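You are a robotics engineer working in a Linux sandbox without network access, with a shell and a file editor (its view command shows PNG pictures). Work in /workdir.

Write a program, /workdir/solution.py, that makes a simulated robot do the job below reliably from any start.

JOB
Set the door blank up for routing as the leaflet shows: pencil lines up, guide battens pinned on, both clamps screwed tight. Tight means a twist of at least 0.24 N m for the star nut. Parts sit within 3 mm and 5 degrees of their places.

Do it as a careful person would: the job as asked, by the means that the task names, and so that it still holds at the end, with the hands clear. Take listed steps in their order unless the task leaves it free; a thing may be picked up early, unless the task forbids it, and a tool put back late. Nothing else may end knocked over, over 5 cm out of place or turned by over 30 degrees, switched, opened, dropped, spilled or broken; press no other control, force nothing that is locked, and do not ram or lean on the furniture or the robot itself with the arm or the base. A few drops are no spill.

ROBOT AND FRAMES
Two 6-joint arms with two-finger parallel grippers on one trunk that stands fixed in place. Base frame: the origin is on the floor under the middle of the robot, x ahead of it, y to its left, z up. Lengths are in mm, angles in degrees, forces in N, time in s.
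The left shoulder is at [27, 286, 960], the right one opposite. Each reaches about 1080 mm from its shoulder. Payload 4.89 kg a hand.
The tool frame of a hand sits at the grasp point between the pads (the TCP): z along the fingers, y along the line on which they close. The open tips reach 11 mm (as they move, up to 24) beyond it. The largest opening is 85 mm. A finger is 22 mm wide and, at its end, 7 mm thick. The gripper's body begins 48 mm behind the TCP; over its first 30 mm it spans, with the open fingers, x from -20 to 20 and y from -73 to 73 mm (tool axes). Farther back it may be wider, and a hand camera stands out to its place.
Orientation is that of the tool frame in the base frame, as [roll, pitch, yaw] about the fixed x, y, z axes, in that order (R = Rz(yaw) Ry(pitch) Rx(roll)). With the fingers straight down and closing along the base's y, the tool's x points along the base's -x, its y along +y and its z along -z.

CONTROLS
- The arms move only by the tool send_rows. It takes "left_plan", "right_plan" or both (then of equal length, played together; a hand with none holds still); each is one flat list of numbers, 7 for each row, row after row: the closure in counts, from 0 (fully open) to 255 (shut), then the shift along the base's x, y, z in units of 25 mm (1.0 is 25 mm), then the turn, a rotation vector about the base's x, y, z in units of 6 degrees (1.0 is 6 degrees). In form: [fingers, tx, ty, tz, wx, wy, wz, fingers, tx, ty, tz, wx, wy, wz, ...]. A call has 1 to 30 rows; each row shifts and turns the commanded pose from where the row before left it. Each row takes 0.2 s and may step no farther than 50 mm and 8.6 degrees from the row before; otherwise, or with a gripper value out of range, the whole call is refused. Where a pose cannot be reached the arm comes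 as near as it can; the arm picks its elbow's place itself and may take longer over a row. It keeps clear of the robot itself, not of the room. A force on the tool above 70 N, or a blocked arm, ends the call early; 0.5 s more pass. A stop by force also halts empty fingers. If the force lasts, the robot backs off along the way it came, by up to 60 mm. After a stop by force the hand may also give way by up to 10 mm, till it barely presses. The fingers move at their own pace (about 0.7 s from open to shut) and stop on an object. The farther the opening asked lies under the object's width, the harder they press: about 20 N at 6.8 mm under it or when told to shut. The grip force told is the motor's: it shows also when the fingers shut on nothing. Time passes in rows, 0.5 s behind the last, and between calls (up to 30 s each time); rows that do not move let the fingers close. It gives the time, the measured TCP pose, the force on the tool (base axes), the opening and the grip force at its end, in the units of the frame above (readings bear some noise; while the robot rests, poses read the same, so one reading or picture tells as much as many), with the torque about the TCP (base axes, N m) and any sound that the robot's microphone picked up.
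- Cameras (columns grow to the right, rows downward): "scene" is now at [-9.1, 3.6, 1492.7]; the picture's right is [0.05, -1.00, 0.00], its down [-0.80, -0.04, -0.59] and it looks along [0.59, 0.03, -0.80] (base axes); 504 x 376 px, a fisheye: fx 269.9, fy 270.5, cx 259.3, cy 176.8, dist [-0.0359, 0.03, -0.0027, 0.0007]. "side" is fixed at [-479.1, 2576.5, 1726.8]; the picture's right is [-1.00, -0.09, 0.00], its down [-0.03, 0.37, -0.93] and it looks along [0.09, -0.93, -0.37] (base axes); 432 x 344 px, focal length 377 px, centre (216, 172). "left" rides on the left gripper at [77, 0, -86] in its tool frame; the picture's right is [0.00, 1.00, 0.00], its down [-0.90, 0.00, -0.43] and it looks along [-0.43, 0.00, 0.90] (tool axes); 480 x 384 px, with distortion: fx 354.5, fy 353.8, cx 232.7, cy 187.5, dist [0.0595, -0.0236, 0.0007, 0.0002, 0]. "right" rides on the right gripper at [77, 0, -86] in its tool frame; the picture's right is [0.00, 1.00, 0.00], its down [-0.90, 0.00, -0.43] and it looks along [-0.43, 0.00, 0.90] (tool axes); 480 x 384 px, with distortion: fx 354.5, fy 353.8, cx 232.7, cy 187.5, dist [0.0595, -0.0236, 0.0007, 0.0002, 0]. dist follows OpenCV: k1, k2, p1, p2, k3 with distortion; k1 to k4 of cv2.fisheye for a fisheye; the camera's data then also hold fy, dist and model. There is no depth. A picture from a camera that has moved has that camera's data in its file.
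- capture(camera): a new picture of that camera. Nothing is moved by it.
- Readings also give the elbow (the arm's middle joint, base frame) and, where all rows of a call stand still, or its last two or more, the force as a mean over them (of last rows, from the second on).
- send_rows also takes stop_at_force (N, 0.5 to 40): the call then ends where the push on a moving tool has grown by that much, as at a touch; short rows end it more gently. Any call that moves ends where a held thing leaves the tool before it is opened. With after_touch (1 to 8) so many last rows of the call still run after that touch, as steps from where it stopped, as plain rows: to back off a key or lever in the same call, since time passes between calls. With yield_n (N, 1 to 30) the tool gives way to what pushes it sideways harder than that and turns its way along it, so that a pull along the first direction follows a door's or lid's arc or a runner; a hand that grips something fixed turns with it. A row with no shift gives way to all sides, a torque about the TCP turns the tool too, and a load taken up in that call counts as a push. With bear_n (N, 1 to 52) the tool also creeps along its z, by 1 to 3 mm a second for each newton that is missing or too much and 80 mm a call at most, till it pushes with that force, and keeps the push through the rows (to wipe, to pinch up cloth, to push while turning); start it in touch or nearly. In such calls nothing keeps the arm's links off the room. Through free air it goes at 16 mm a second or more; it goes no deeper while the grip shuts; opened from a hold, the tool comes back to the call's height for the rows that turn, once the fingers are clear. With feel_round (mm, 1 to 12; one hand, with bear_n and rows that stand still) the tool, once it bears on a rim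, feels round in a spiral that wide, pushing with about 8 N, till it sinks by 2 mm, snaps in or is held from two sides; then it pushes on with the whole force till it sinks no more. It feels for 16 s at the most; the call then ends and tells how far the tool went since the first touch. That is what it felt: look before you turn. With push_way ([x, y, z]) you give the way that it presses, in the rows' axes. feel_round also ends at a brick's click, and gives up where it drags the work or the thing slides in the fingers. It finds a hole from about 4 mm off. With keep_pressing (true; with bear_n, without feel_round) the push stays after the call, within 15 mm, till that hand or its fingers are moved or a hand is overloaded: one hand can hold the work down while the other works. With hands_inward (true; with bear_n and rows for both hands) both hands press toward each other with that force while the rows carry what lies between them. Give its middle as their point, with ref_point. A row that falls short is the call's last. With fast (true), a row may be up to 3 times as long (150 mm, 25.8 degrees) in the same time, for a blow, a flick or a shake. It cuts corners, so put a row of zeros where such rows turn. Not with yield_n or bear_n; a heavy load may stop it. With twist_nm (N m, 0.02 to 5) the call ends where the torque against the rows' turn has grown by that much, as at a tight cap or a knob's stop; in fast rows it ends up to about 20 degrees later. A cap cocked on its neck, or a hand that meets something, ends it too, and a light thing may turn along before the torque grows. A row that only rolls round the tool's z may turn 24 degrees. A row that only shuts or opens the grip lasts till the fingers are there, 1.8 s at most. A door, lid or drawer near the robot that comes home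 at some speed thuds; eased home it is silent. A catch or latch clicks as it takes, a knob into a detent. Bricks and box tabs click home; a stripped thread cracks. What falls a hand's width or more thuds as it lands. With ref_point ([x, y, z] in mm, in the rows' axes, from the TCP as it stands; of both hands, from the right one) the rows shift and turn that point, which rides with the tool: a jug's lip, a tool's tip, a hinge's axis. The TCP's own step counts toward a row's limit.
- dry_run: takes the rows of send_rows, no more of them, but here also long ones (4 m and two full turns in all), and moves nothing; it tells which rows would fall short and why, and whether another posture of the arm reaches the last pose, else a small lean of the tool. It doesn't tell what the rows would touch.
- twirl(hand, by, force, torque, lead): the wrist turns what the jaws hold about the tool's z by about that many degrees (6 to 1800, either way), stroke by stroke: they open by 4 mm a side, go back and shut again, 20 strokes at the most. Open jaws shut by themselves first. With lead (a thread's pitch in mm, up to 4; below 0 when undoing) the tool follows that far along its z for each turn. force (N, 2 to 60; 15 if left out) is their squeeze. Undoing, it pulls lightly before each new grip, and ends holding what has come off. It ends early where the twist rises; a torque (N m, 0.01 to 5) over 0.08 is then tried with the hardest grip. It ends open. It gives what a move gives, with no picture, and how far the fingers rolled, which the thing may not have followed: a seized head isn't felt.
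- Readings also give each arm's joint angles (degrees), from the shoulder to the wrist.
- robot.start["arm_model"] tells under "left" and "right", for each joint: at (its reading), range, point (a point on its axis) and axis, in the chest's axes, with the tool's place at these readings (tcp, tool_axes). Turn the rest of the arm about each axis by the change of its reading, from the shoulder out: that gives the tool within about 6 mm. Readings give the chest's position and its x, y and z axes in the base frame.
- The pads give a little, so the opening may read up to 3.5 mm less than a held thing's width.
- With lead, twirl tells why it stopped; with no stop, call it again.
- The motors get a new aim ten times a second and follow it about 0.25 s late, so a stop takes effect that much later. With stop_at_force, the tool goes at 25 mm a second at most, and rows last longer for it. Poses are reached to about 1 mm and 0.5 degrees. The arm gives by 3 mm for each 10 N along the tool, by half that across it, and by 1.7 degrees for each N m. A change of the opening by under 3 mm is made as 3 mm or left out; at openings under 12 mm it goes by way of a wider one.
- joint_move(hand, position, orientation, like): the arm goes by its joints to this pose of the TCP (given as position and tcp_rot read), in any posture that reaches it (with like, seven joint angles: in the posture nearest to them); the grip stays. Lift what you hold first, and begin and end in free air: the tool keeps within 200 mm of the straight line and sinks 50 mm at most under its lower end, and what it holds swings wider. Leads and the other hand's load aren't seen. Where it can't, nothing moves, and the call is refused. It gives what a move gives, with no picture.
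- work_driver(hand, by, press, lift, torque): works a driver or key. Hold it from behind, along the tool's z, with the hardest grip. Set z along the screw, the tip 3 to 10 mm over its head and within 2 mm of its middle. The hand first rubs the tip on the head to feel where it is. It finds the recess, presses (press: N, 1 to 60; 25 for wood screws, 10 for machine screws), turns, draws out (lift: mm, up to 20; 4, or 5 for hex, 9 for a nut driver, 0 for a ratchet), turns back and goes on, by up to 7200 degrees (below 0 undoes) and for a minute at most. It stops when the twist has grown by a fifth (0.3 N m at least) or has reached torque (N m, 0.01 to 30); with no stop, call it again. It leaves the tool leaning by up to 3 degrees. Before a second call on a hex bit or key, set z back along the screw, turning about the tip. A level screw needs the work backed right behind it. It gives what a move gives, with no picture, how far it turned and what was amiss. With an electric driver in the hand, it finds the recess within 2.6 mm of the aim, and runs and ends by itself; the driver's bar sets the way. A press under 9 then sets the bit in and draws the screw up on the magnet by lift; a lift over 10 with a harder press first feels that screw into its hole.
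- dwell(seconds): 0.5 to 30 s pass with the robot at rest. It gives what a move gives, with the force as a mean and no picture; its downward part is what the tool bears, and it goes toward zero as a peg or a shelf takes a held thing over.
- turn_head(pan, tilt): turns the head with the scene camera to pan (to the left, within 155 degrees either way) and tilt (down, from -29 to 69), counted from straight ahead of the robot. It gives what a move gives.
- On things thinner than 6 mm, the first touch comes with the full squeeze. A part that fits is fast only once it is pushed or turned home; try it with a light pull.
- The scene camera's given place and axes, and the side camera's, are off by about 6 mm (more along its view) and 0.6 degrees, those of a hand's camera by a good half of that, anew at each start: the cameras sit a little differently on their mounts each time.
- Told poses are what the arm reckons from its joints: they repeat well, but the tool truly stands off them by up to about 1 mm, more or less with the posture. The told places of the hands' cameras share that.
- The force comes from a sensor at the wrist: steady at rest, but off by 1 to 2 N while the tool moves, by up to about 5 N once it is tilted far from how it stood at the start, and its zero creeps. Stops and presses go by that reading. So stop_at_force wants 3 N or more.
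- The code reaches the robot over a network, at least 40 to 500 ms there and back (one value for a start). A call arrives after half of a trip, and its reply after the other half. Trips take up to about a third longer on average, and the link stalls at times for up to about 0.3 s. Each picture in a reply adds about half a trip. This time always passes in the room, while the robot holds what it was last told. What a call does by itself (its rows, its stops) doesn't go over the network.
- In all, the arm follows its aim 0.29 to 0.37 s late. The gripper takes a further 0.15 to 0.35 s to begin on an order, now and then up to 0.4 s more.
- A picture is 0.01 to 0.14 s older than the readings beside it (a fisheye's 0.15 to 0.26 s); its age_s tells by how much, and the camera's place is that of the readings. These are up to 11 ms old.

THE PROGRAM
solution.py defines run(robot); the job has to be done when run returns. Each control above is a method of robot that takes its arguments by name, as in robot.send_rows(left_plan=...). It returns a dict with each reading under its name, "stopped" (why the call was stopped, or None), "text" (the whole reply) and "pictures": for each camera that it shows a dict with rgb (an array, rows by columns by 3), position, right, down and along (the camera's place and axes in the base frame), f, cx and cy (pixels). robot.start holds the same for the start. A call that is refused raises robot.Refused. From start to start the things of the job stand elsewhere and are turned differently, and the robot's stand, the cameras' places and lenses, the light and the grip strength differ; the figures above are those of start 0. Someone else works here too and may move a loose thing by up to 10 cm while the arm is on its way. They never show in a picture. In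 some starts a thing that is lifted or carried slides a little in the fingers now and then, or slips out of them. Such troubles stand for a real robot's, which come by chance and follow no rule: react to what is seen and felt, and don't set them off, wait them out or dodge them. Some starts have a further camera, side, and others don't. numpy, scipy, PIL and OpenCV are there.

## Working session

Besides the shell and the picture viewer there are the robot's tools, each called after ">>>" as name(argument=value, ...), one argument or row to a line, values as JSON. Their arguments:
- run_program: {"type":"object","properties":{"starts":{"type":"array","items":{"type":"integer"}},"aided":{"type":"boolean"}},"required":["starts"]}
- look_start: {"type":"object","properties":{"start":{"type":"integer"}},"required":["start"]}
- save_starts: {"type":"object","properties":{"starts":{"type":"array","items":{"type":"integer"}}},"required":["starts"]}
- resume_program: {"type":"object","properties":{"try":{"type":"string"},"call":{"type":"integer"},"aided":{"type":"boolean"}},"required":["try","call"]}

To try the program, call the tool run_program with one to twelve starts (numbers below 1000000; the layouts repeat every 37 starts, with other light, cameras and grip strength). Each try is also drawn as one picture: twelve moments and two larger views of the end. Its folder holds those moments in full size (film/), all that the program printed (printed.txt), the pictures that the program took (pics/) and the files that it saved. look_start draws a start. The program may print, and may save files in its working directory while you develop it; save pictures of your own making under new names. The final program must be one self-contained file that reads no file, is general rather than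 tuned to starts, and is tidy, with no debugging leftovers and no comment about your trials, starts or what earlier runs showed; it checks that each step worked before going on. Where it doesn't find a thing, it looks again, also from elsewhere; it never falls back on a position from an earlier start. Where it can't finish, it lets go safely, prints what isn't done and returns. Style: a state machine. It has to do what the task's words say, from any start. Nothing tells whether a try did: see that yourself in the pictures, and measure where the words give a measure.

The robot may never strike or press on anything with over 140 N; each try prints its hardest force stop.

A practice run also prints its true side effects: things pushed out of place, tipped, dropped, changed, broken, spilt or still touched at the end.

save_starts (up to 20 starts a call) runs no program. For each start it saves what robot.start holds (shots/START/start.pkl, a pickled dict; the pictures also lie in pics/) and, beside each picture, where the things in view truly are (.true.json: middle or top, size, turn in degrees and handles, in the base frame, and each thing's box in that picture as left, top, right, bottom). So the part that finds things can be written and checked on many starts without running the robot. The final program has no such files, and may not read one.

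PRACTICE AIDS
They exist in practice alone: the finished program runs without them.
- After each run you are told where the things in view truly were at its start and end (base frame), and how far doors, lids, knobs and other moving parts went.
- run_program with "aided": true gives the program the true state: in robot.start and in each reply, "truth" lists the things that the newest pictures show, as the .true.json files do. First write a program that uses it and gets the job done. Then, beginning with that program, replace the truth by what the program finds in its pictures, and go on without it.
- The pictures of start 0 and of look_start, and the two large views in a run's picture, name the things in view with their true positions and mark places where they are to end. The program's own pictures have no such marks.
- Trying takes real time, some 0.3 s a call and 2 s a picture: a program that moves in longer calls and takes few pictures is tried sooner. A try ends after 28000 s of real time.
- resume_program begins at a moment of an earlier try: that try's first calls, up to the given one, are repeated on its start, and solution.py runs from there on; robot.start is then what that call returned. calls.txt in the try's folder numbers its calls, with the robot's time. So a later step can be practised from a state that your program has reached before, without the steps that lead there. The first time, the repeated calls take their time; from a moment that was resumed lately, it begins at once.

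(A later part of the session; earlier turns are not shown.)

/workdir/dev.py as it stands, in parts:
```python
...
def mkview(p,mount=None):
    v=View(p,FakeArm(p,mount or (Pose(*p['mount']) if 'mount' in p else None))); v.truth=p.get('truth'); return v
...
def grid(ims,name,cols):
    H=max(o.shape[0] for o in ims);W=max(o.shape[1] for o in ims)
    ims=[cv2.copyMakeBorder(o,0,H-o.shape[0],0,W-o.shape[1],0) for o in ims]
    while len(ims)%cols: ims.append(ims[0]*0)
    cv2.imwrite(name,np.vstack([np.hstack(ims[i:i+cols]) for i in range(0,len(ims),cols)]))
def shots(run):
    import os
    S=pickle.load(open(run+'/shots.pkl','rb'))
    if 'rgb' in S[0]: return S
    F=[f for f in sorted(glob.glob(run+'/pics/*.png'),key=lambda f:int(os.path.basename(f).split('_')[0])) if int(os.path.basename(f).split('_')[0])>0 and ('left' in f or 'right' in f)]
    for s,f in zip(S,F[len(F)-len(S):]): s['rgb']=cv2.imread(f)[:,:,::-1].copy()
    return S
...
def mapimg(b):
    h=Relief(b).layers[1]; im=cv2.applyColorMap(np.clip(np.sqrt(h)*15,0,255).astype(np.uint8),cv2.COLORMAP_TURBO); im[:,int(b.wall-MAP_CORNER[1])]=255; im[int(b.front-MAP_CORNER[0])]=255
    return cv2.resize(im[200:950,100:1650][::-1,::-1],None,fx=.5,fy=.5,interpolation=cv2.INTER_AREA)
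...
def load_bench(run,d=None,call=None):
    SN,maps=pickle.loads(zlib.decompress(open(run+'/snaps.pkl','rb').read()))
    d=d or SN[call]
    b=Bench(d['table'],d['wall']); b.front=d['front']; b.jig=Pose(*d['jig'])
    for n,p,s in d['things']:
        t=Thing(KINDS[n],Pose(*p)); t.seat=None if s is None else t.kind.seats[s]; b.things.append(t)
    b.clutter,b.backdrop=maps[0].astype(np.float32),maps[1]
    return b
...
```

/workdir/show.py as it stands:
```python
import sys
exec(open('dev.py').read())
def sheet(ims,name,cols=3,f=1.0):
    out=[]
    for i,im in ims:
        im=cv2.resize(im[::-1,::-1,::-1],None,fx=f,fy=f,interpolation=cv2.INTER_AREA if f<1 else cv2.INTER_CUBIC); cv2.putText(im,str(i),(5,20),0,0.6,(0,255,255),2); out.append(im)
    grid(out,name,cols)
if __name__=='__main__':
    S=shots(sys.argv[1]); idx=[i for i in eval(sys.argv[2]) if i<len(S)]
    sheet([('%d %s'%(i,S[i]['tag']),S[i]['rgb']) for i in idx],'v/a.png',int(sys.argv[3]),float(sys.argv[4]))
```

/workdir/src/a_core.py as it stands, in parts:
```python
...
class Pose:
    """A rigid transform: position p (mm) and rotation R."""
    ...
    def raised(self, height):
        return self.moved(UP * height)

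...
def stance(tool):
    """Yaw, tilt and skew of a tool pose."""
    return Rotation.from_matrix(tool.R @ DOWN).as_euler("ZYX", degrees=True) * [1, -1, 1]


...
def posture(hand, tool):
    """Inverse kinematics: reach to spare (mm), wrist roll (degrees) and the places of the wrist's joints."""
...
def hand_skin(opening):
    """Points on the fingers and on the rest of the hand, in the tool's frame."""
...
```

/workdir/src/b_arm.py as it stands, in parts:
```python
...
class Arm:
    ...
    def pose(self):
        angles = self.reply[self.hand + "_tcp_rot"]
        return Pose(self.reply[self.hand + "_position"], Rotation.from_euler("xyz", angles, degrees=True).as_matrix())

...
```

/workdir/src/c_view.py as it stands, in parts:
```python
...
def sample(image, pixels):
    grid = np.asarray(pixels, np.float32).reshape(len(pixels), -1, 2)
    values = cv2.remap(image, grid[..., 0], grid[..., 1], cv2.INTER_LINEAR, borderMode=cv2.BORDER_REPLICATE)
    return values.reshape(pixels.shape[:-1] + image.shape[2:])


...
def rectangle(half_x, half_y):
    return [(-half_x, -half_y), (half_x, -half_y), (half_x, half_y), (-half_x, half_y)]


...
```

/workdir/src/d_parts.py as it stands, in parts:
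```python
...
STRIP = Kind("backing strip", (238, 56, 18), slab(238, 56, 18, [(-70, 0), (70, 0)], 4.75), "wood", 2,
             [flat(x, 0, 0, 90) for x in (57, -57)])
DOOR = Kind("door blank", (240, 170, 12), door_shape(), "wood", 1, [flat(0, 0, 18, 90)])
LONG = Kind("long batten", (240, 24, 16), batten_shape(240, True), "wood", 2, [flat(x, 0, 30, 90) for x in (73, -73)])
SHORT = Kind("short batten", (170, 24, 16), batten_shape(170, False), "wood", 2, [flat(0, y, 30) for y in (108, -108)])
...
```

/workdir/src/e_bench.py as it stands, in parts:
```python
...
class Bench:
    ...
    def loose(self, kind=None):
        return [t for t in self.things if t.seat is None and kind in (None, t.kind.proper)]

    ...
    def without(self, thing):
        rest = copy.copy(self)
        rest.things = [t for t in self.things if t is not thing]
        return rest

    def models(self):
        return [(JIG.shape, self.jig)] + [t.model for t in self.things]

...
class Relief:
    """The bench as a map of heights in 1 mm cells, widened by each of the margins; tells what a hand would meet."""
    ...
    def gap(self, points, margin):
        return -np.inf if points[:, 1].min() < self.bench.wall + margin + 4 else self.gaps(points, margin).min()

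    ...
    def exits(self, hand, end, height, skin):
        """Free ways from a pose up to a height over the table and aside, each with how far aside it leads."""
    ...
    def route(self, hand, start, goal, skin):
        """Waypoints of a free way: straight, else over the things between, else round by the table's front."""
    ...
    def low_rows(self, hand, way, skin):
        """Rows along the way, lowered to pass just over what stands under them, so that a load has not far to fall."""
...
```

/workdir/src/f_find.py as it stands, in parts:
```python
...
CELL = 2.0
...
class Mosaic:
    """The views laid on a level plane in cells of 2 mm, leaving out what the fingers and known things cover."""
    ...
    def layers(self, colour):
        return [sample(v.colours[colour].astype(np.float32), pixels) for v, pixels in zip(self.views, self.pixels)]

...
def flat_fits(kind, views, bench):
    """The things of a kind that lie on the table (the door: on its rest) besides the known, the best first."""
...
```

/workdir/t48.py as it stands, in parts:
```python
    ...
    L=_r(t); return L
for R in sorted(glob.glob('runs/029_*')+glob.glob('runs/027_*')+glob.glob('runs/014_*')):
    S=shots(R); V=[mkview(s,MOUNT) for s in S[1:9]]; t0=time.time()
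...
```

View /workdir/v/a.png

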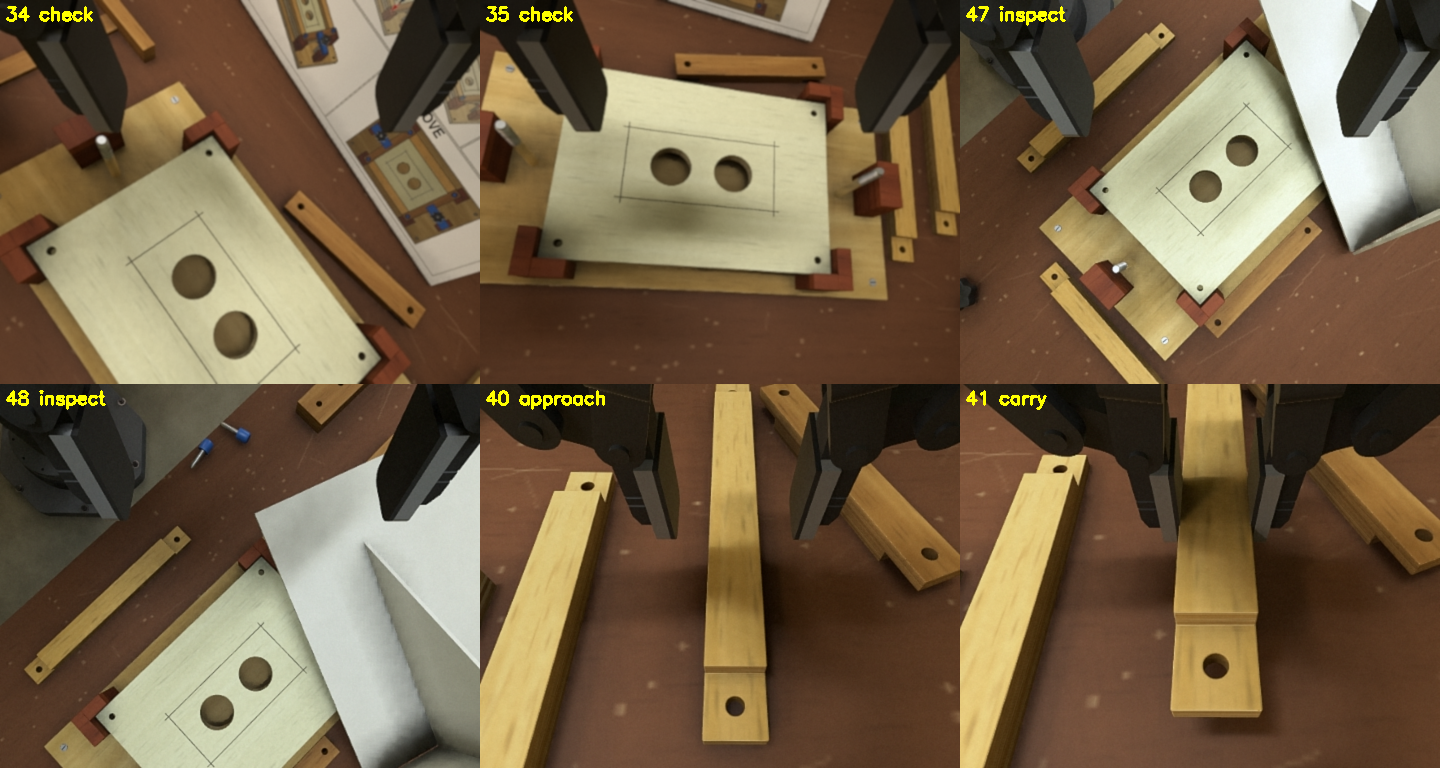

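```bash
cd /workdir && grep -n "def mapimg" -A14 dev.py; grep -n "def load_bench" -A14 dev.py; cat runs/033_start201/calls.txt | sed -n '112,124p' | cut -c1-160; cat > t57.py <<'EOF'
exec(open('dev.py').read())
R='runs/033_start201'
b=load_bench(R,call=112)
im=mapimg(b)
f=[cv2.imread(f) for f in sorted(glob.glob(R+'/film/*.png'))[6:9]]
print([x.shape for x in f],im.shape)
H=420
rs=lambda x: cv2.resize(x,(int(x.shape[1]*H/x.shape[0]),H),interpolation=cv2.INTER_AREA)
cv2.imwrite('v/a.png',np.hstack([rs(x) for x in f[1:]]+[rs(im)]))
EOF
python3 t57.py
```

```text
46:def mapimg(b):
47-    h=Relief(b).layers[1]; im=cv2.applyColorMap(np.clip(np.sqrt(h)*15,0,255).astype(np.uint8),cv2.COLORMAP_TURBO); im[:,int(b.wall-MAP_CORNER[1])]=255; im[int(b.front-MAP_CORNER[0])]=255
48-    return cv2.resize(im[200:950,100:1650][::-1,::-1],None,fx=.5,fy=.5,interpolation=cv2.INTER_AREA)
49-import zlib
50-KINDS={k.name+'*'*i:p for k in ORDER+(BLOCK,REST) for i,p in enumerate(k.postures)}
51-def load_bench(run,d=None,call=None):
52-    SN,maps=pickle.loads(zlib.decompress(open(run+'/snaps.pkl','rb').read()))
53-    d=d or SN[call]
54-    b=Bench(d['table'],d['wall']); b.front=d['front']; b.jig=Pose(*d['jig'])
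55-    for n,p,s in d['things']:
56-        t=Thing(KINDS[n],Pose(*p)); t.seat=None if s is None else t.kind.seats[s]; b.things.append(t)
57-    b.clutter,b.backdrop=maps[0].astype(np.float32),maps[1]
58-    return b
59-Pose.__repr__=lambda self:"(%.1f, %.1f, %.1f; yaw %.2f, lean %.2f)" % (*self.p, self.yaw, self.lean)
60-Thing.__repr__=lambda self:"%s at %s" % (self.kind.name, self.pose)
51:def load_bench(run,d=None,call=None):
52-    SN,maps=pickle.loads(zlib.decompress(open(run+'/snaps.pkl','rb').read()))
53-    d=d or SN[call]
54-    b=Bench(d['table'],d['wall']); b.front=d['front']; b.jig=Pose(*d['jig'])
55-    for n,p,s in d['things']:
56-        t=Thing(KINDS[n],Pose(*p)); t.seat=None if s is None else t.kind.seats[s]; b.things.append(t)
57-    b.clutter,b.backdrop=maps[0].astype(np.float32),maps[1]
58-    return b
59-Pose.__repr__=lambda self:"(%.1f, %.1f, %.1f; yaw %.2f, lean %.2f)" % (*self.p, self.yaw, self.lean)
60-Thing.__repr__=lambda self:"%s at %s" % (self.kind.name, self.pose)
112 246.1 s capture
113 249.7 s send_rows
114 249.9 s capture
115 252.2 s send_rows
116 255.7 s send_rows
117 255.9 s capture
118 257.3 s send_rows
119 259.4 s send_rows
120 261.3 s send_rows
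121 263.1 s send_rows
122 263.3 s capture
123 267.8 s send_rows
124 268.0 s capture
[(400, 640, 3), (400, 640, 3), (400, 640, 3)] (375, 775, 3)
```

View /workdir/v/a.png

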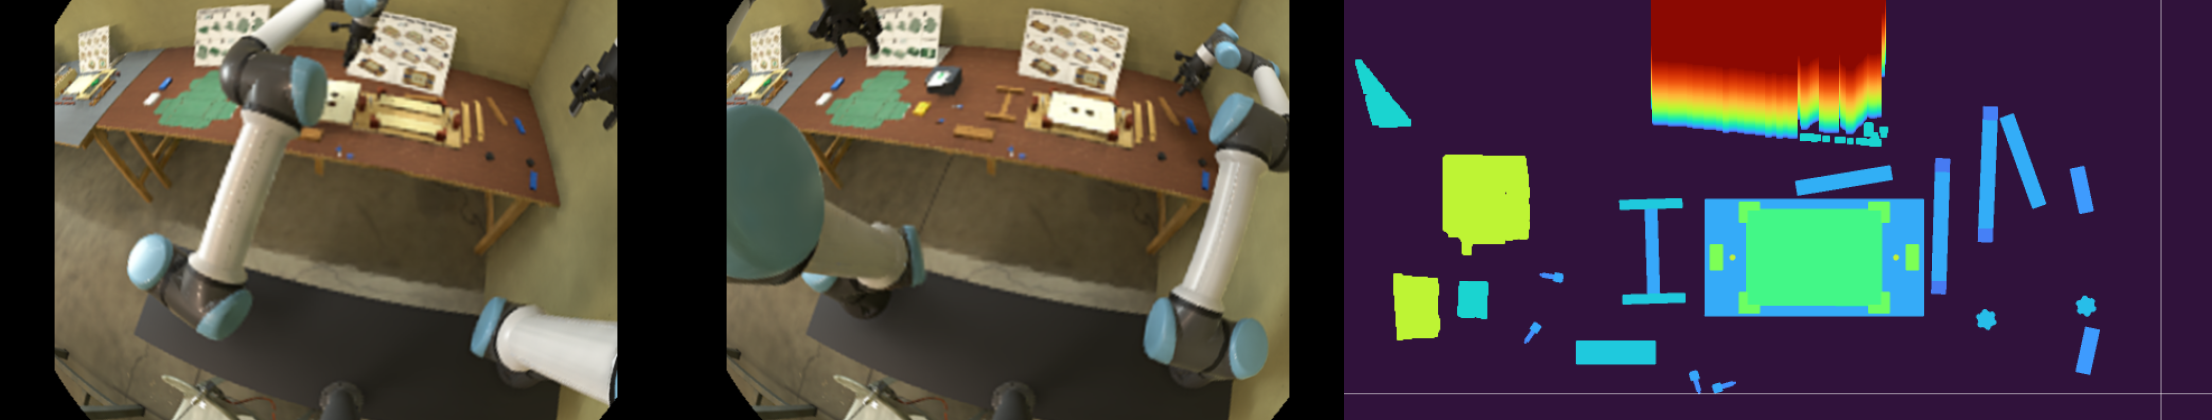

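```bash
cd /workdir && sed -n 1,45p dev.py | cut -c1-220 | grep -n "^def" ; cat > t58.py <<'EOF'
exec(open('dev.py').read())
import sys
ims=[]
for R in sorted(glob.glob('runs/033_*'))+sorted(glob.glob('runs/029_*')):
    f=sorted(glob.glob(R+'/film/*.png')); a,z=cv2.imread(f[0]),cv2.imread(f[-1])
    c=np.hstack([a[0:150,250:470],z[0:150,250:470]]); cv2.putText(c,R.split('start')[1],(2,14),0,.5,(0,0,255),2); ims.append(c)
grid(ims,'v/a.png',4)
EOF
python3 t58.py
```

```text
6:def mkview(p,mount=None):
8:def overlay(v,items,f=3,others=(),mask=False):
16:def grid(ims,name,cols):
21:def shots(run):
29:def centre(t): return t.pose((0,0,-6)) if t.kind is PIN else t.pose((0,0,t.kind.size[2]/2))
30:def alltruth(V):
36:def compare(things,T):
```

View /workdir/v/a.png

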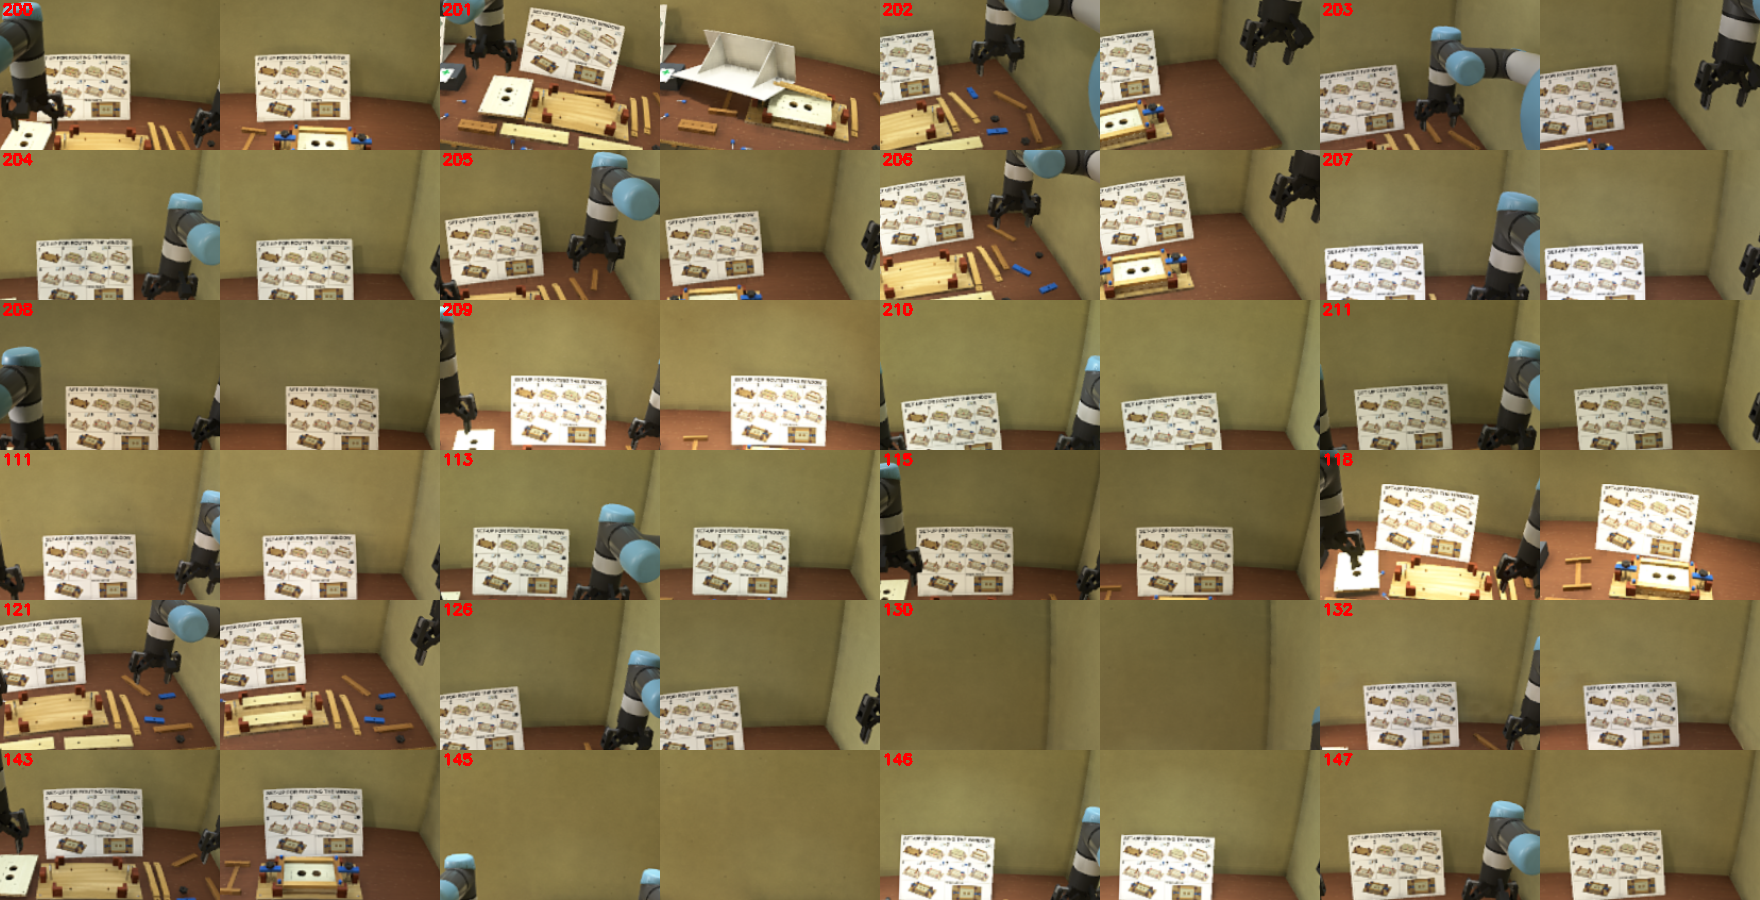

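```bash
cd /workdir && sed -n 16,28p dev.py; cat > t59.py <<'EOF'
exec(open('dev.py').read())
R='runs/033_start201'
S=shots(R); b=load_bench(R,call=112)
mounts=S[20]['job']['mounts']
V=[mkview(S[i],Pose(*mounts[S[i]['cam']])) for i in range(1,9)]
b0=load_bench(R,call=33)
m=Mosaic(V,b0.table,b0.models(),grow=4)
bare=np.any([(layer<.5)&(w>0) for layer,w in zip(m.layers('any'),m.weights)],0)
other=(m.seen&~bare)
rgb=sum(w[...,None]*sample(v.rgb,p) for v,p,w in zip(V,m.pixels,m.weights))/np.maximum(sum(m.weights),1e-30)[...,None]
im=rgb[...,::-1].astype(np.uint8).copy(); im2=np.dstack([other*255,m.seen*90,other*255]).astype(np.uint8)
held=Pose(*S[42]['job']['held']); start=Pose(*S[41]['tcp']); goal=Pose(*S[42]['tcp'])
t=[t for t in b.loose(LONG) if t.pose.p[0]>950][0]
rel=Relief(b.without(t)); skin=np.vstack([np.vstack(hand_skin(24)),held(LONG.skin)])
way=rel.route('right',start,goal,skin); rows=rel.low_rows('right',way,skin)
print(way)
for tool in [start]+rows:
    P=tool*held; c=P(np.array([(*p,0) for p in rectangle(120,12)])); print(c[c[:,0].argmax()].round(), '%.0f'%rel.gap(tool(skin),8))
    for I in (im,im2): cv2.polylines(I,[((c[:,:2]-m.corner)/CELL)[:,::-1].round().astype(np.int32)],True,(0,0,255),1)
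print(m.corner,im.shape)
f=lambda I: cv2.resize(I[130:,100:560][::-1,::-1],None,fx=1.8,fy=1.8)
cv2.imwrite('v/a.png',np.hstack([f(im),f(im2)]))
EOF
python3 t59.py
```

```text
def grid(ims,name,cols):
    H=max(o.shape[0] for o in ims);W=max(o.shape[1] for o in ims)
    ims=[cv2.copyMakeBorder(o,0,H-o.shape[0],0,W-o.shape[1],0) for o in ims]
    while len(ims)%cols: ims.append(ims[0]*0)
    cv2.imwrite(name,np.vstack([np.hstack(ims[i:i+cols]) for i in range(0,len(ims),cols)]))
def shots(run):
    import os
    S=pickle.load(open(run+'/shots.pkl','rb'))
    if 'rgb' in S[0]: return S
    F=[f for f in sorted(glob.glob(run+'/pics/*.png'),key=lambda f:int(os.path.basename(f).split('_')[0])) if int(os.path.basename(f).split('_')[0])>0 and ('left' in f or 'right' in f)]
    for s,f in zip(S,F[len(F)-len(S):]): s['rgb']=cv2.imread(f)[:,:,::-1].copy()
    return S
NAMES={'door blank':DOOR,'backing strip':STRIP,'long guide batten':LONG,'short guide batten':SHORT,'guide pin':PIN,'clamp bar':BAR,'star nut':NUT,'guide pin block':BLOCK}
[(935.2, -348.0, 796.7; yaw 177.60, lean 172.09), (935.2, -348.0, 857.3; yaw 177.60, lean 172.09), (910.6, -93.0, 857.5; yaw -90.50, lean 172.00), (910.6, -93.0, 832.1; yaw -90.50, lean 172.00)]
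[1109. -343.  772.] 17
[1109. -343.  779.] 23
[1108. -346.  779.] 36
[1106. -305.  779.] 36
[1101. -265.  779.] 22
[1093. -224.  779.] 22
[1083. -185.  779.] 14
[1071. -147.  780.] 15
[1057. -110.  810.] 45
[1040.  -74.  810.] 12
[1022.  -41.  810.] 12
[1002.  -10.  810.] 12
[981.  19. 811.] 12
[959.  45. 811.] 12
[936.  69. 811.] 12
[924.  80. 811.] 12
[924.  80. 808.] 9
[ 546. -794.] (352, 797, 3)
```

View /workdir/v/a.png

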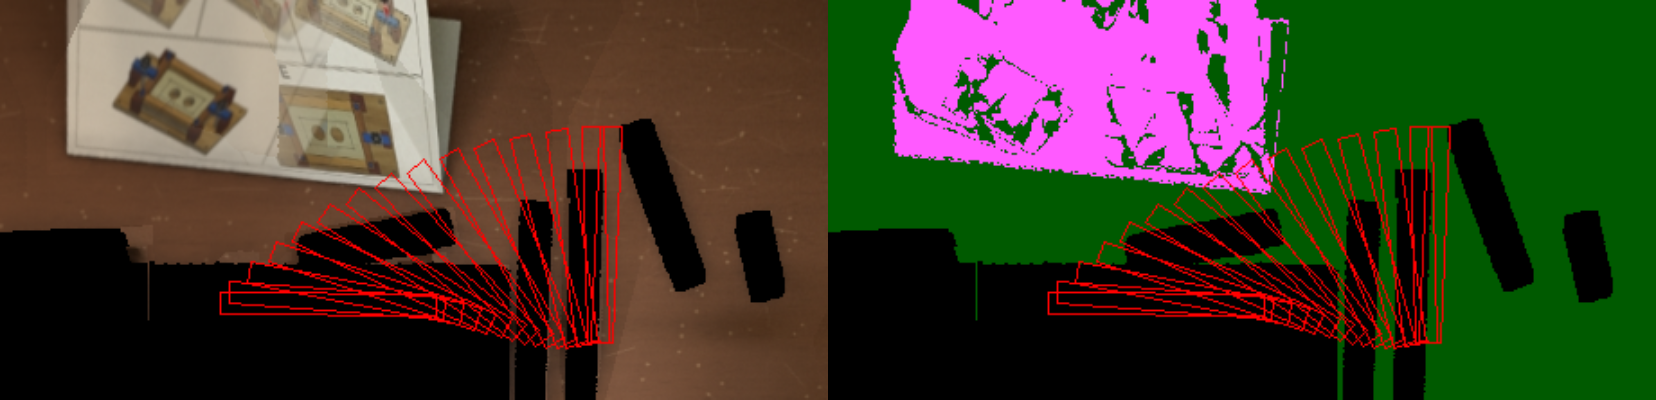

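```bash
cd /workdir && cat > t60.py <<'EOF'
exec(open('dev.py').read())
R='runs/033_start201'
S=shots(R); b=load_bench(R,d=S[56]['job'])
held=Pose(*S[56]['job']['held']); start=Pose(*S[56]['tcp'])
t=[t for t in b.loose(LONG) if t.pose.p[0]<700][0]
rel=Relief(b.without(t)); skin=np.vstack([np.vstack(hand_skin(24)),held(LONG.skin)])
print(start,stance(start),posture('right',start)[:2],rel.gap(start(skin),8))
for h in (35,60,90,125):
    print(h,[p for p,_ in rel.exits('right',start,h,skin)])
for z in (0,10,20,40,60): print(z,posture('right',start.raised(z))[:2],rel.gap(start.raised(z)(skin),8))
EOF
python3 t60.py; echo; tail -n +5 runs/033_start211/log.txt | cut -c1-900 | head -16
```

```text
(908.2, -88.7, 828.6; yaw -89.30, lean 175.77) [90.7 -4.2  0.5] (np.float64(0.01614957889080415), np.float64(76.69291436851046)) 0.4454540103746467
35 []
60 []
90 []
125 []
0 (np.float64(0.01614957889080415), np.float64(76.69291436851046)) 0.4454540103746467
10 (np.float64(-1.4204808389339405), np.float64(76.69291436851046)) 10.445454010374647
20 (np.float64(-2.9765576309865764), np.float64(76.69291436851046)) 20.445454010374647
40 (np.float64(-6.444289724462237), np.float64(76.69291436851046)) 40.44545401037465
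60 (np.float64(-10.38107392862537), np.float64(76.69291436851046)) 60.44545401037465

[choose@67] left backing strip at (664.4, -247.3, 740.7; yaw 93.57, lean 0.00) 0 [-86.43 -0. 0. ] cost 0.2 (-57.0, 0.0, 0.0; yaw 90.00, lean 0.00); [approach] #25; #26; backing strip at (664.2, -246.8, 740.1; yaw 93.58, lean 0.00) [0.24 0.63 -0.32] [-86.42 -0. 0. ] 74.00; [grasp] at [-0. -0.2 -0.2][-0.09 -0.21 -0.18]; width 56.20 [-0.3 -0.2 0.7]; [carry] #27; in hand [-0. -0.1 -0.4][0.05 -0.1 0.14] 1.00; [seat] #28; in hand [-0.1 0. -0.1][0.01 0.17 0.01] 0.98; jig [0. 0. 0.][0. 0. 0.] 0.00; 14 True [0.4 0.6 -0.1][-0.25 -0.03 0.12] [0.4 0. -0.9]; 0 True [0.3 -0.3 -0.5][-0.15 -0.13 0.02] [1.1 -0.3 -1.3]; #29; in hand [0. -0. -0.1][0.08 -0.15 -0.01] 0.97; miss [0.42 0.28 -0.99] [0.48 0.4 -0.18]; [release] [check] #30; #31; SIGHT backing strip 0 [0.2 0. -0.6][-0.12 0.53 -0.01] [1.]; 
[choose@90] left door blank at (877.7, 272.0, 762.3; yaw 0.05, lean 0.00) 0 [-89.95 -0. 0. ] cost 0.2 (0.0, 0.0, 18.0; yaw 90.00, lean 0.00); [approach] #32; #33; door blank at (877.6, 272.4, 762.4; yaw 0.09, lean 0.00) [-0.13 0.23 0.17] [-89.91 -0. 0. ] 42.50; [grasp] at [0.6 0.2 -0.3][0.2 0.1 -0.39]; width 26.60 [1.2 -0.1 0.7]; [carry] #34; in hand [-0. 0.5 -0.4][-0.22 -0.06 0.05] 1.00; [seat] #35; in hand [0. -0. 0.][-0.02 -0.18 -0.01] 1.00; jig [0. 0. 0.][0. 0. 0.] 0.00; 0 False [0.6 -0.3 20.3][0.04 -0.1 0.2 ] [-0.3 -0.1 -2.5]; felt None [0.2 -0.3 -0.2][0.24 -0.1 0. ] [-1.1 -1.3 2.2]; 0 True [-0.3 -0. -0.3][0.24 -0.1 0. ] [0.4 0.2 2.6]; #36; in hand [0. -0. -0.][-0.18 -0.06 0.05] 0.98; miss [-0.11 -0.36 -0.59] [0.05 -0.11 -0.06]; [release] [check] #37; #38; SIGHT door blank 0 [-0.2 0.2 0. ][0.02 -0.12 -0. ] [1.]; 
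[choose@113] right long batten at (845.5, -332.9, 740.6; yaw 176.51, lean 0.00) 0 [-3.49 8. 0. ] cost 0.8 (73.0, 0.0, 30.0; yaw 90.00, lean 0.00); [approach] #39; #40; long batten at (845.3, -333.0, 740.7; yaw 176.48, lean 0.00) [-0.39 0.06 0.07] [-3.52 8. 0. ] 42.00; [grasp] at [0. -0.6 -0.6][0.11 0.19 -0.27]; width 24.10 [0.1 0.4 0. ]; [carry] #41; in hand [0.7 0.2 -0.5][-0.07 -0.34 0.35] 0.94; [seat] #42; in hand [0.1 0. -0.3][0. -0.28 -0. ] 0.86; jig [0.4 -0.1 -0. ][0. 0. 0.05] 0.83; 0.50 True [0.2 0.6 0.4][-0.05 -0.13 -0.16] [0.3 -1. -0.7]; #43; in hand [0.2 0.5 0.4][0.69 0.15 -0.3 ] 0.81; miss [-0.19 -1.43 -0.94] [0.04 -0.51 1.54]; [release] [check] #44; #45; SIGHT long batten 0 [0.4 -0.6 -0.9][0.32 0.56 0.05] [0.97]; 
[choose@136] right long batten at (1039.9, -494.4, 740.6; yaw 104.81, lean 0.00) 1 [-75.19 15. 22. ] cost 7.6 None; [approach] #46; #47; long batten at (1040.7, -494.7, 740.2; yaw 104.74, lean 0.00) [-0.1 -0.18 -0.58] [-75.26 15. 22. ] 0; [shove] at [0.1 -0.2 0.2][-0.15 0.16 0.01] [0.9 2.5 -0.7]; shoved 90 0 20 True 24.14 [0.9 1.9 -0.7]; 
[choose@147] right long batten at (1021.7, -499.7, 740.2; yaw 104.74, lean 0.00) 1 [104.74 -50. 0. ] cost 0.6 None; [approach] #48; [check] #49; #50; SIGHT long batten 1 (1020.9, -497.9, 740.6; yaw 94.24, lean 0.00) [0.75]; #51; #52; SIGHT long batten 1 (1022.9, -497.4, 739.5; yaw 94.27, lean 8.50) [0.59]; #53; #54; SIGHT long batten 1 (1022.9, -497.4, 740.7; yaw -86.05, lean 9.93) [0.72]; 
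[choose@162] right long batten at (1020.9, -497.9, 740.6; yaw 94.24, lean 0.00) 1 [-85.76 22. 7. ] cost 8.4 None; [approach] #55; #56; SETBACK the long batten has moved ; [recover] 
[choose@169] right long batten at (1020.5, -494.6, 740.9; yaw 94.32, lean 0.00) 1 [-85.68 15. 7. ] cost 8.1 None; [approach] #57; #58; long batten at (1020.9, -497.8, 740.7; yaw 94.23, lean 0.00) [0.21 0.01 -0.13] [94.23 -22. -7. ] 32.00; [grasp] at [-0.1 0.7 0.5][0.1 0.01 0.07]; width 24.80 [1.3 1.1 -0.2]; [lay_down] 
[choose@183] right long batten at (664.7, -240.4, 740.6; yaw 90.00, lean 0.00) 1 [90. -50. -0.] cost 0.3 None; [approach] #59; #60; long batten at (664.7, -239.7, 740.4; yaw 90.34, lean 0.00) [0.31 0.54 -0.19] [90.34 -50. 0. ] 42.00; [grasp] at [0.9 0.3 -0.2][-0.21 0.45 0.22]; width 24.10 [1.9 1.6 1.2]; [turn_over] turned True [-0.2 -0.6 0.3][0.4 0.09 -0.16] [-0.2 -1. 0.3] 24.10; [check] #61; #62; SIGHT long batten 0 (664.2, -309.6, 740.1; yaw 89.89, lean 0.00) [0.69]; #63; #64; SIGHT long batten 0 (664.0, -309.7, 740.2; yaw 89.85, lean 0.00) [0.7]; #65; #66; SIGHT long batten 0 (664.0, -309.6, 740.3; yaw 89.89, lean 0.00) [0.66]; SETBACK the long batten was not found again ; [recover] 
[choose@211] [search] #67; #68; #69; #70; #71; #72; #73; #74; 740.56 -659.00 594.00 16; #75; #76; 
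[choose@232] right long batten at (664.3, -305.3, 740.5; yaw 89.66, lean 0.00) 1 [-90.34 -0. 0. ] cost 4.3 None; [approach] #77; 
[choose@235] left long batten at (664.2, -239.6, 740.5; yaw 89.87, lean 0.00) 0 [-90.13 -0. 0. ] cost 0.9 (-73.0, 0.0, 30.0; yaw 90.00, lean 0.00); [approach] #78; #79; SETBACK the long batten has moved ; [recover] 
[choose@242] left long batten at (664.3, -239.5, 740.4; yaw 89.91, lean 0.00) 0 [-90.09 -0. 0. ] cost 0.9 (-73.0, 0.0, 30.0; yaw 90.00, lean 0.00); [approach] #80; #81; SETBACK the long batten has moved ; [recover] 
[choose@248] left long batten at (664.5, -239.3, 740.2; yaw 89.93, lean 0.00) 0 [-90.07 -8. 0. ] cost 1.1 (-73.0, 0.0, 30.0; yaw 90.00, lean 0.00); [approach] #82; #83; SETBACK the long batten has moved ; [recover] 
[choose@254] left long batten at (664.5, -239.6, 740.2; yaw 89.94, lean 0.00) 0 [-90.06 -8. 0. ] cost 1.1 (-73.0, 0.0, 30.0; yaw 90.00, lean 0.00); [approach] #84; #85; SETBACK the long batten has moved ; [recover] 
[choose@260] left long batten at (664.7, -239.6, 740.0; yaw 89.96, lean 0.00) 0 [-90.04 8. 0. ] cost 1.1 (-73.0, 0.0, 30.0; yaw 90.00, lean 0.00); [approach] #86; #87; SETBACK the long batten has moved ; [recover] 
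[choose@266] left long batten at (664.5, -239.8, 739.9; yaw 89.91, lean 0.00) 0 [-90.09 8. 0. ] cost 1.1 (-73.0, 0.0, 30.0; yaw 90.00, lean 0.00); [approach] #88; #89; long batten at (664.6, -239.3, 739.7; yaw 89.86, lean 0.00) [0.03 0.28 -0.15] [-90.14 8. 0. ] 42.00; [grasp] at [-0.1 -0.8 -0.2][-0. -0.1 0.15]; width 24.10 [-0.1 0.1 1.5]; [carry] #90; in hand [-0. 7.3 -0.6][2.07 -0.07 0.14] 0.33; [seat] #91; in hand [-0. 5. -0.6][1.33 -0.05 0.08] 0.36; jig [0.1 0.1 -0. ][0. 0. -0.02] 0.94; 0.50 True [-0.1 0.5 -0.5][-0.1 -0.3 0.03] [-0.2 -0.4 0.4]; #92; in hand [0.3 -9.4 0.4][-12.13 0.04 -0.06] 0.55; miss [0.14 -0.87 0.13] [0.16 -0.81 0.42]; [release] [check] #93; #94; SIGHT long batten 0 [-0.2 -0.3 -3.5][-1.69 -2.1 0.11] [0.81 0.29]; SIGHT long batten 0 [0.3 -0.5 0.2][-0.06 -0.11 -0.07] [1.]; 
```

```bash
cd /workdir && head -4 runs/033_start211/log.txt | cut -c1-420; cat > t61.py <<'EOF'
exec(open('dev.py').read())
R='runs/033_start211'
SN,maps=pickle.loads(zlib.decompress(open(R+'/snaps.pkl','rb').read()))
for c in sorted(SN)[:8]:
    print(c,[(n.replace(' batten',''),p[0][:2].round().tolist(),round(Pose(*p).yaw)) for n,p,s in SN[c]['things'] if 'batten' in n])
S=shots(R); mounts=S[20]['job']['mounts']
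V=[mkview(S[i],Pose(*mounts[S[i]['cam']])) for i in range(1,9)]
b=load_bench(R,call=min(SN)); b.things=[t for t in b.things if t.kind in (DOOR,STRIP)]
for k in (LONG,SHORT):
    f=flat_fits(k,V,b); print(k.name,[(t.kind.proper.postures.index(t.kind),t.pose,round(t.support,2)) for t in f])
EOF
python3 t61.py; python3 show.py runs/033_start211 '[1,2,3,39,46,47]' 3 1.0
```

```text
[find_wall] #0; [survey] #1; #2; #3; #4; #5; #6; #7; #8; #9; #10; #11; left [-3.99 1.02 5.21] (839.8, -40.1, 755.6; yaw 0.04, lean 0.00) 0.92; #12; #13; #14; right [2.78 -2.64 2.21] (839.3, -40.4, 755.5; yaw -0.01, lean 0.00) 0.89; 740.56 -659.00 594.00 15; 
[choose@33] right backing strip at (670.0, 98.0, 740.2; yaw 100.75, lean 0.00) 0 [-79.25 -0. 0. ] cost 0.6 (57.0, 0.0, 0.0; yaw 90.00, lean 0.00); [approach] #15; #16; backing strip at (669.8, 98.2, 740.0; yaw 100.81, lean 0.00) [-0.16 0.27 -0.39] [-79.19 -0. 0. ] 74.00; [grasp] at [0.5 0.2 0.3][-0.02 0.1 -0.11]; width 56.20 [0.5 0.4 -0.2]; [carry] #17; in hand [-0.1 0.2 -0.2][-0.2 -0.19 -0.35] 1.00; [seat] #18; in h
[choose@58] right backing strip at (682.3, -175.6, 740.8; yaw 93.35, lean 0.00) 0 [93.35 -0. 0. ] cost 2.3 (-57.0, 0.0, 0.0; yaw 90.00, lean 0.00); [approach] #22; #23; SETBACK the backing strip has moved ; [recover] 
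[choose@64] left backing strip at (682.5, -175.4, 740.7; yaw 93.31, lean 0.00) 0 [-86.69 22. 0. ] cost 2.4 (-57.0, 0.0, 0.0; yaw 90.00, lean 0.00); [approach] #24; 
33 [('long*', [1040.0, -494.0], 105), ('long', [846.0, -333.0], 177), ('short', [849.0, -388.0], 1)]
58 [('long*', [1040.0, -494.0], 105), ('long', [846.0, -333.0], 177), ('short', [849.0, -388.0], 1)]
64 [('long*', [1040.0, -494.0], 105), ('long', [846.0, -333.0], 177), ('short', [849.0, -388.0], 1), ('short*', [821.0, -273.0], 175)]
67 [('long*', [1040.0, -494.0], 105), ('long', [846.0, -333.0], 177), ('short', [849.0, -388.0], 1), ('short*', [821.0, -273.0], 175)]
90 [('long*', [1040.0, -494.0], 105), ('long', [845.0, -333.0], 177), ('short', [849.0, -388.0], 1), ('short*', [821.0, -273.0], 175)]
113 [('long*', [1040.0, -494.0], 105), ('long', [845.0, -333.0], 177), ('short', [849.0, -388.0], 1), ('short*', [821.0, -273.0], 175)]
136 [('long*', [1040.0, -494.0], 105), ('short', [849.0, -388.0], 1), ('short*', [821.0, -273.0], 175), ('long', [913.0, -40.0], 90)]
147 [('long*', [1022.0, -500.0], 105), ('short', [849.0, -388.0], 1), ('short*', [821.0, -273.0], 175), ('long', [913.0, -40.0], 90)]
long batten [(1, (1039.9, -494.4, 740.6; yaw 104.81, lean 0.00), 0.91), (0, (845.6, -333.2, 740.5; yaw 176.51, lean 0.00), 0.91), (0, (855.3, -275.8, 740.6; yaw 175.14, lean 0.00), 0.88)]
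short batten [(0, (1031.0, -460.5, 740.6; yaw 104.79, lean 0.00), 1.0), (0, (848.5, -388.4, 740.4; yaw 0.73, lean 0.00), 0.94)]
```

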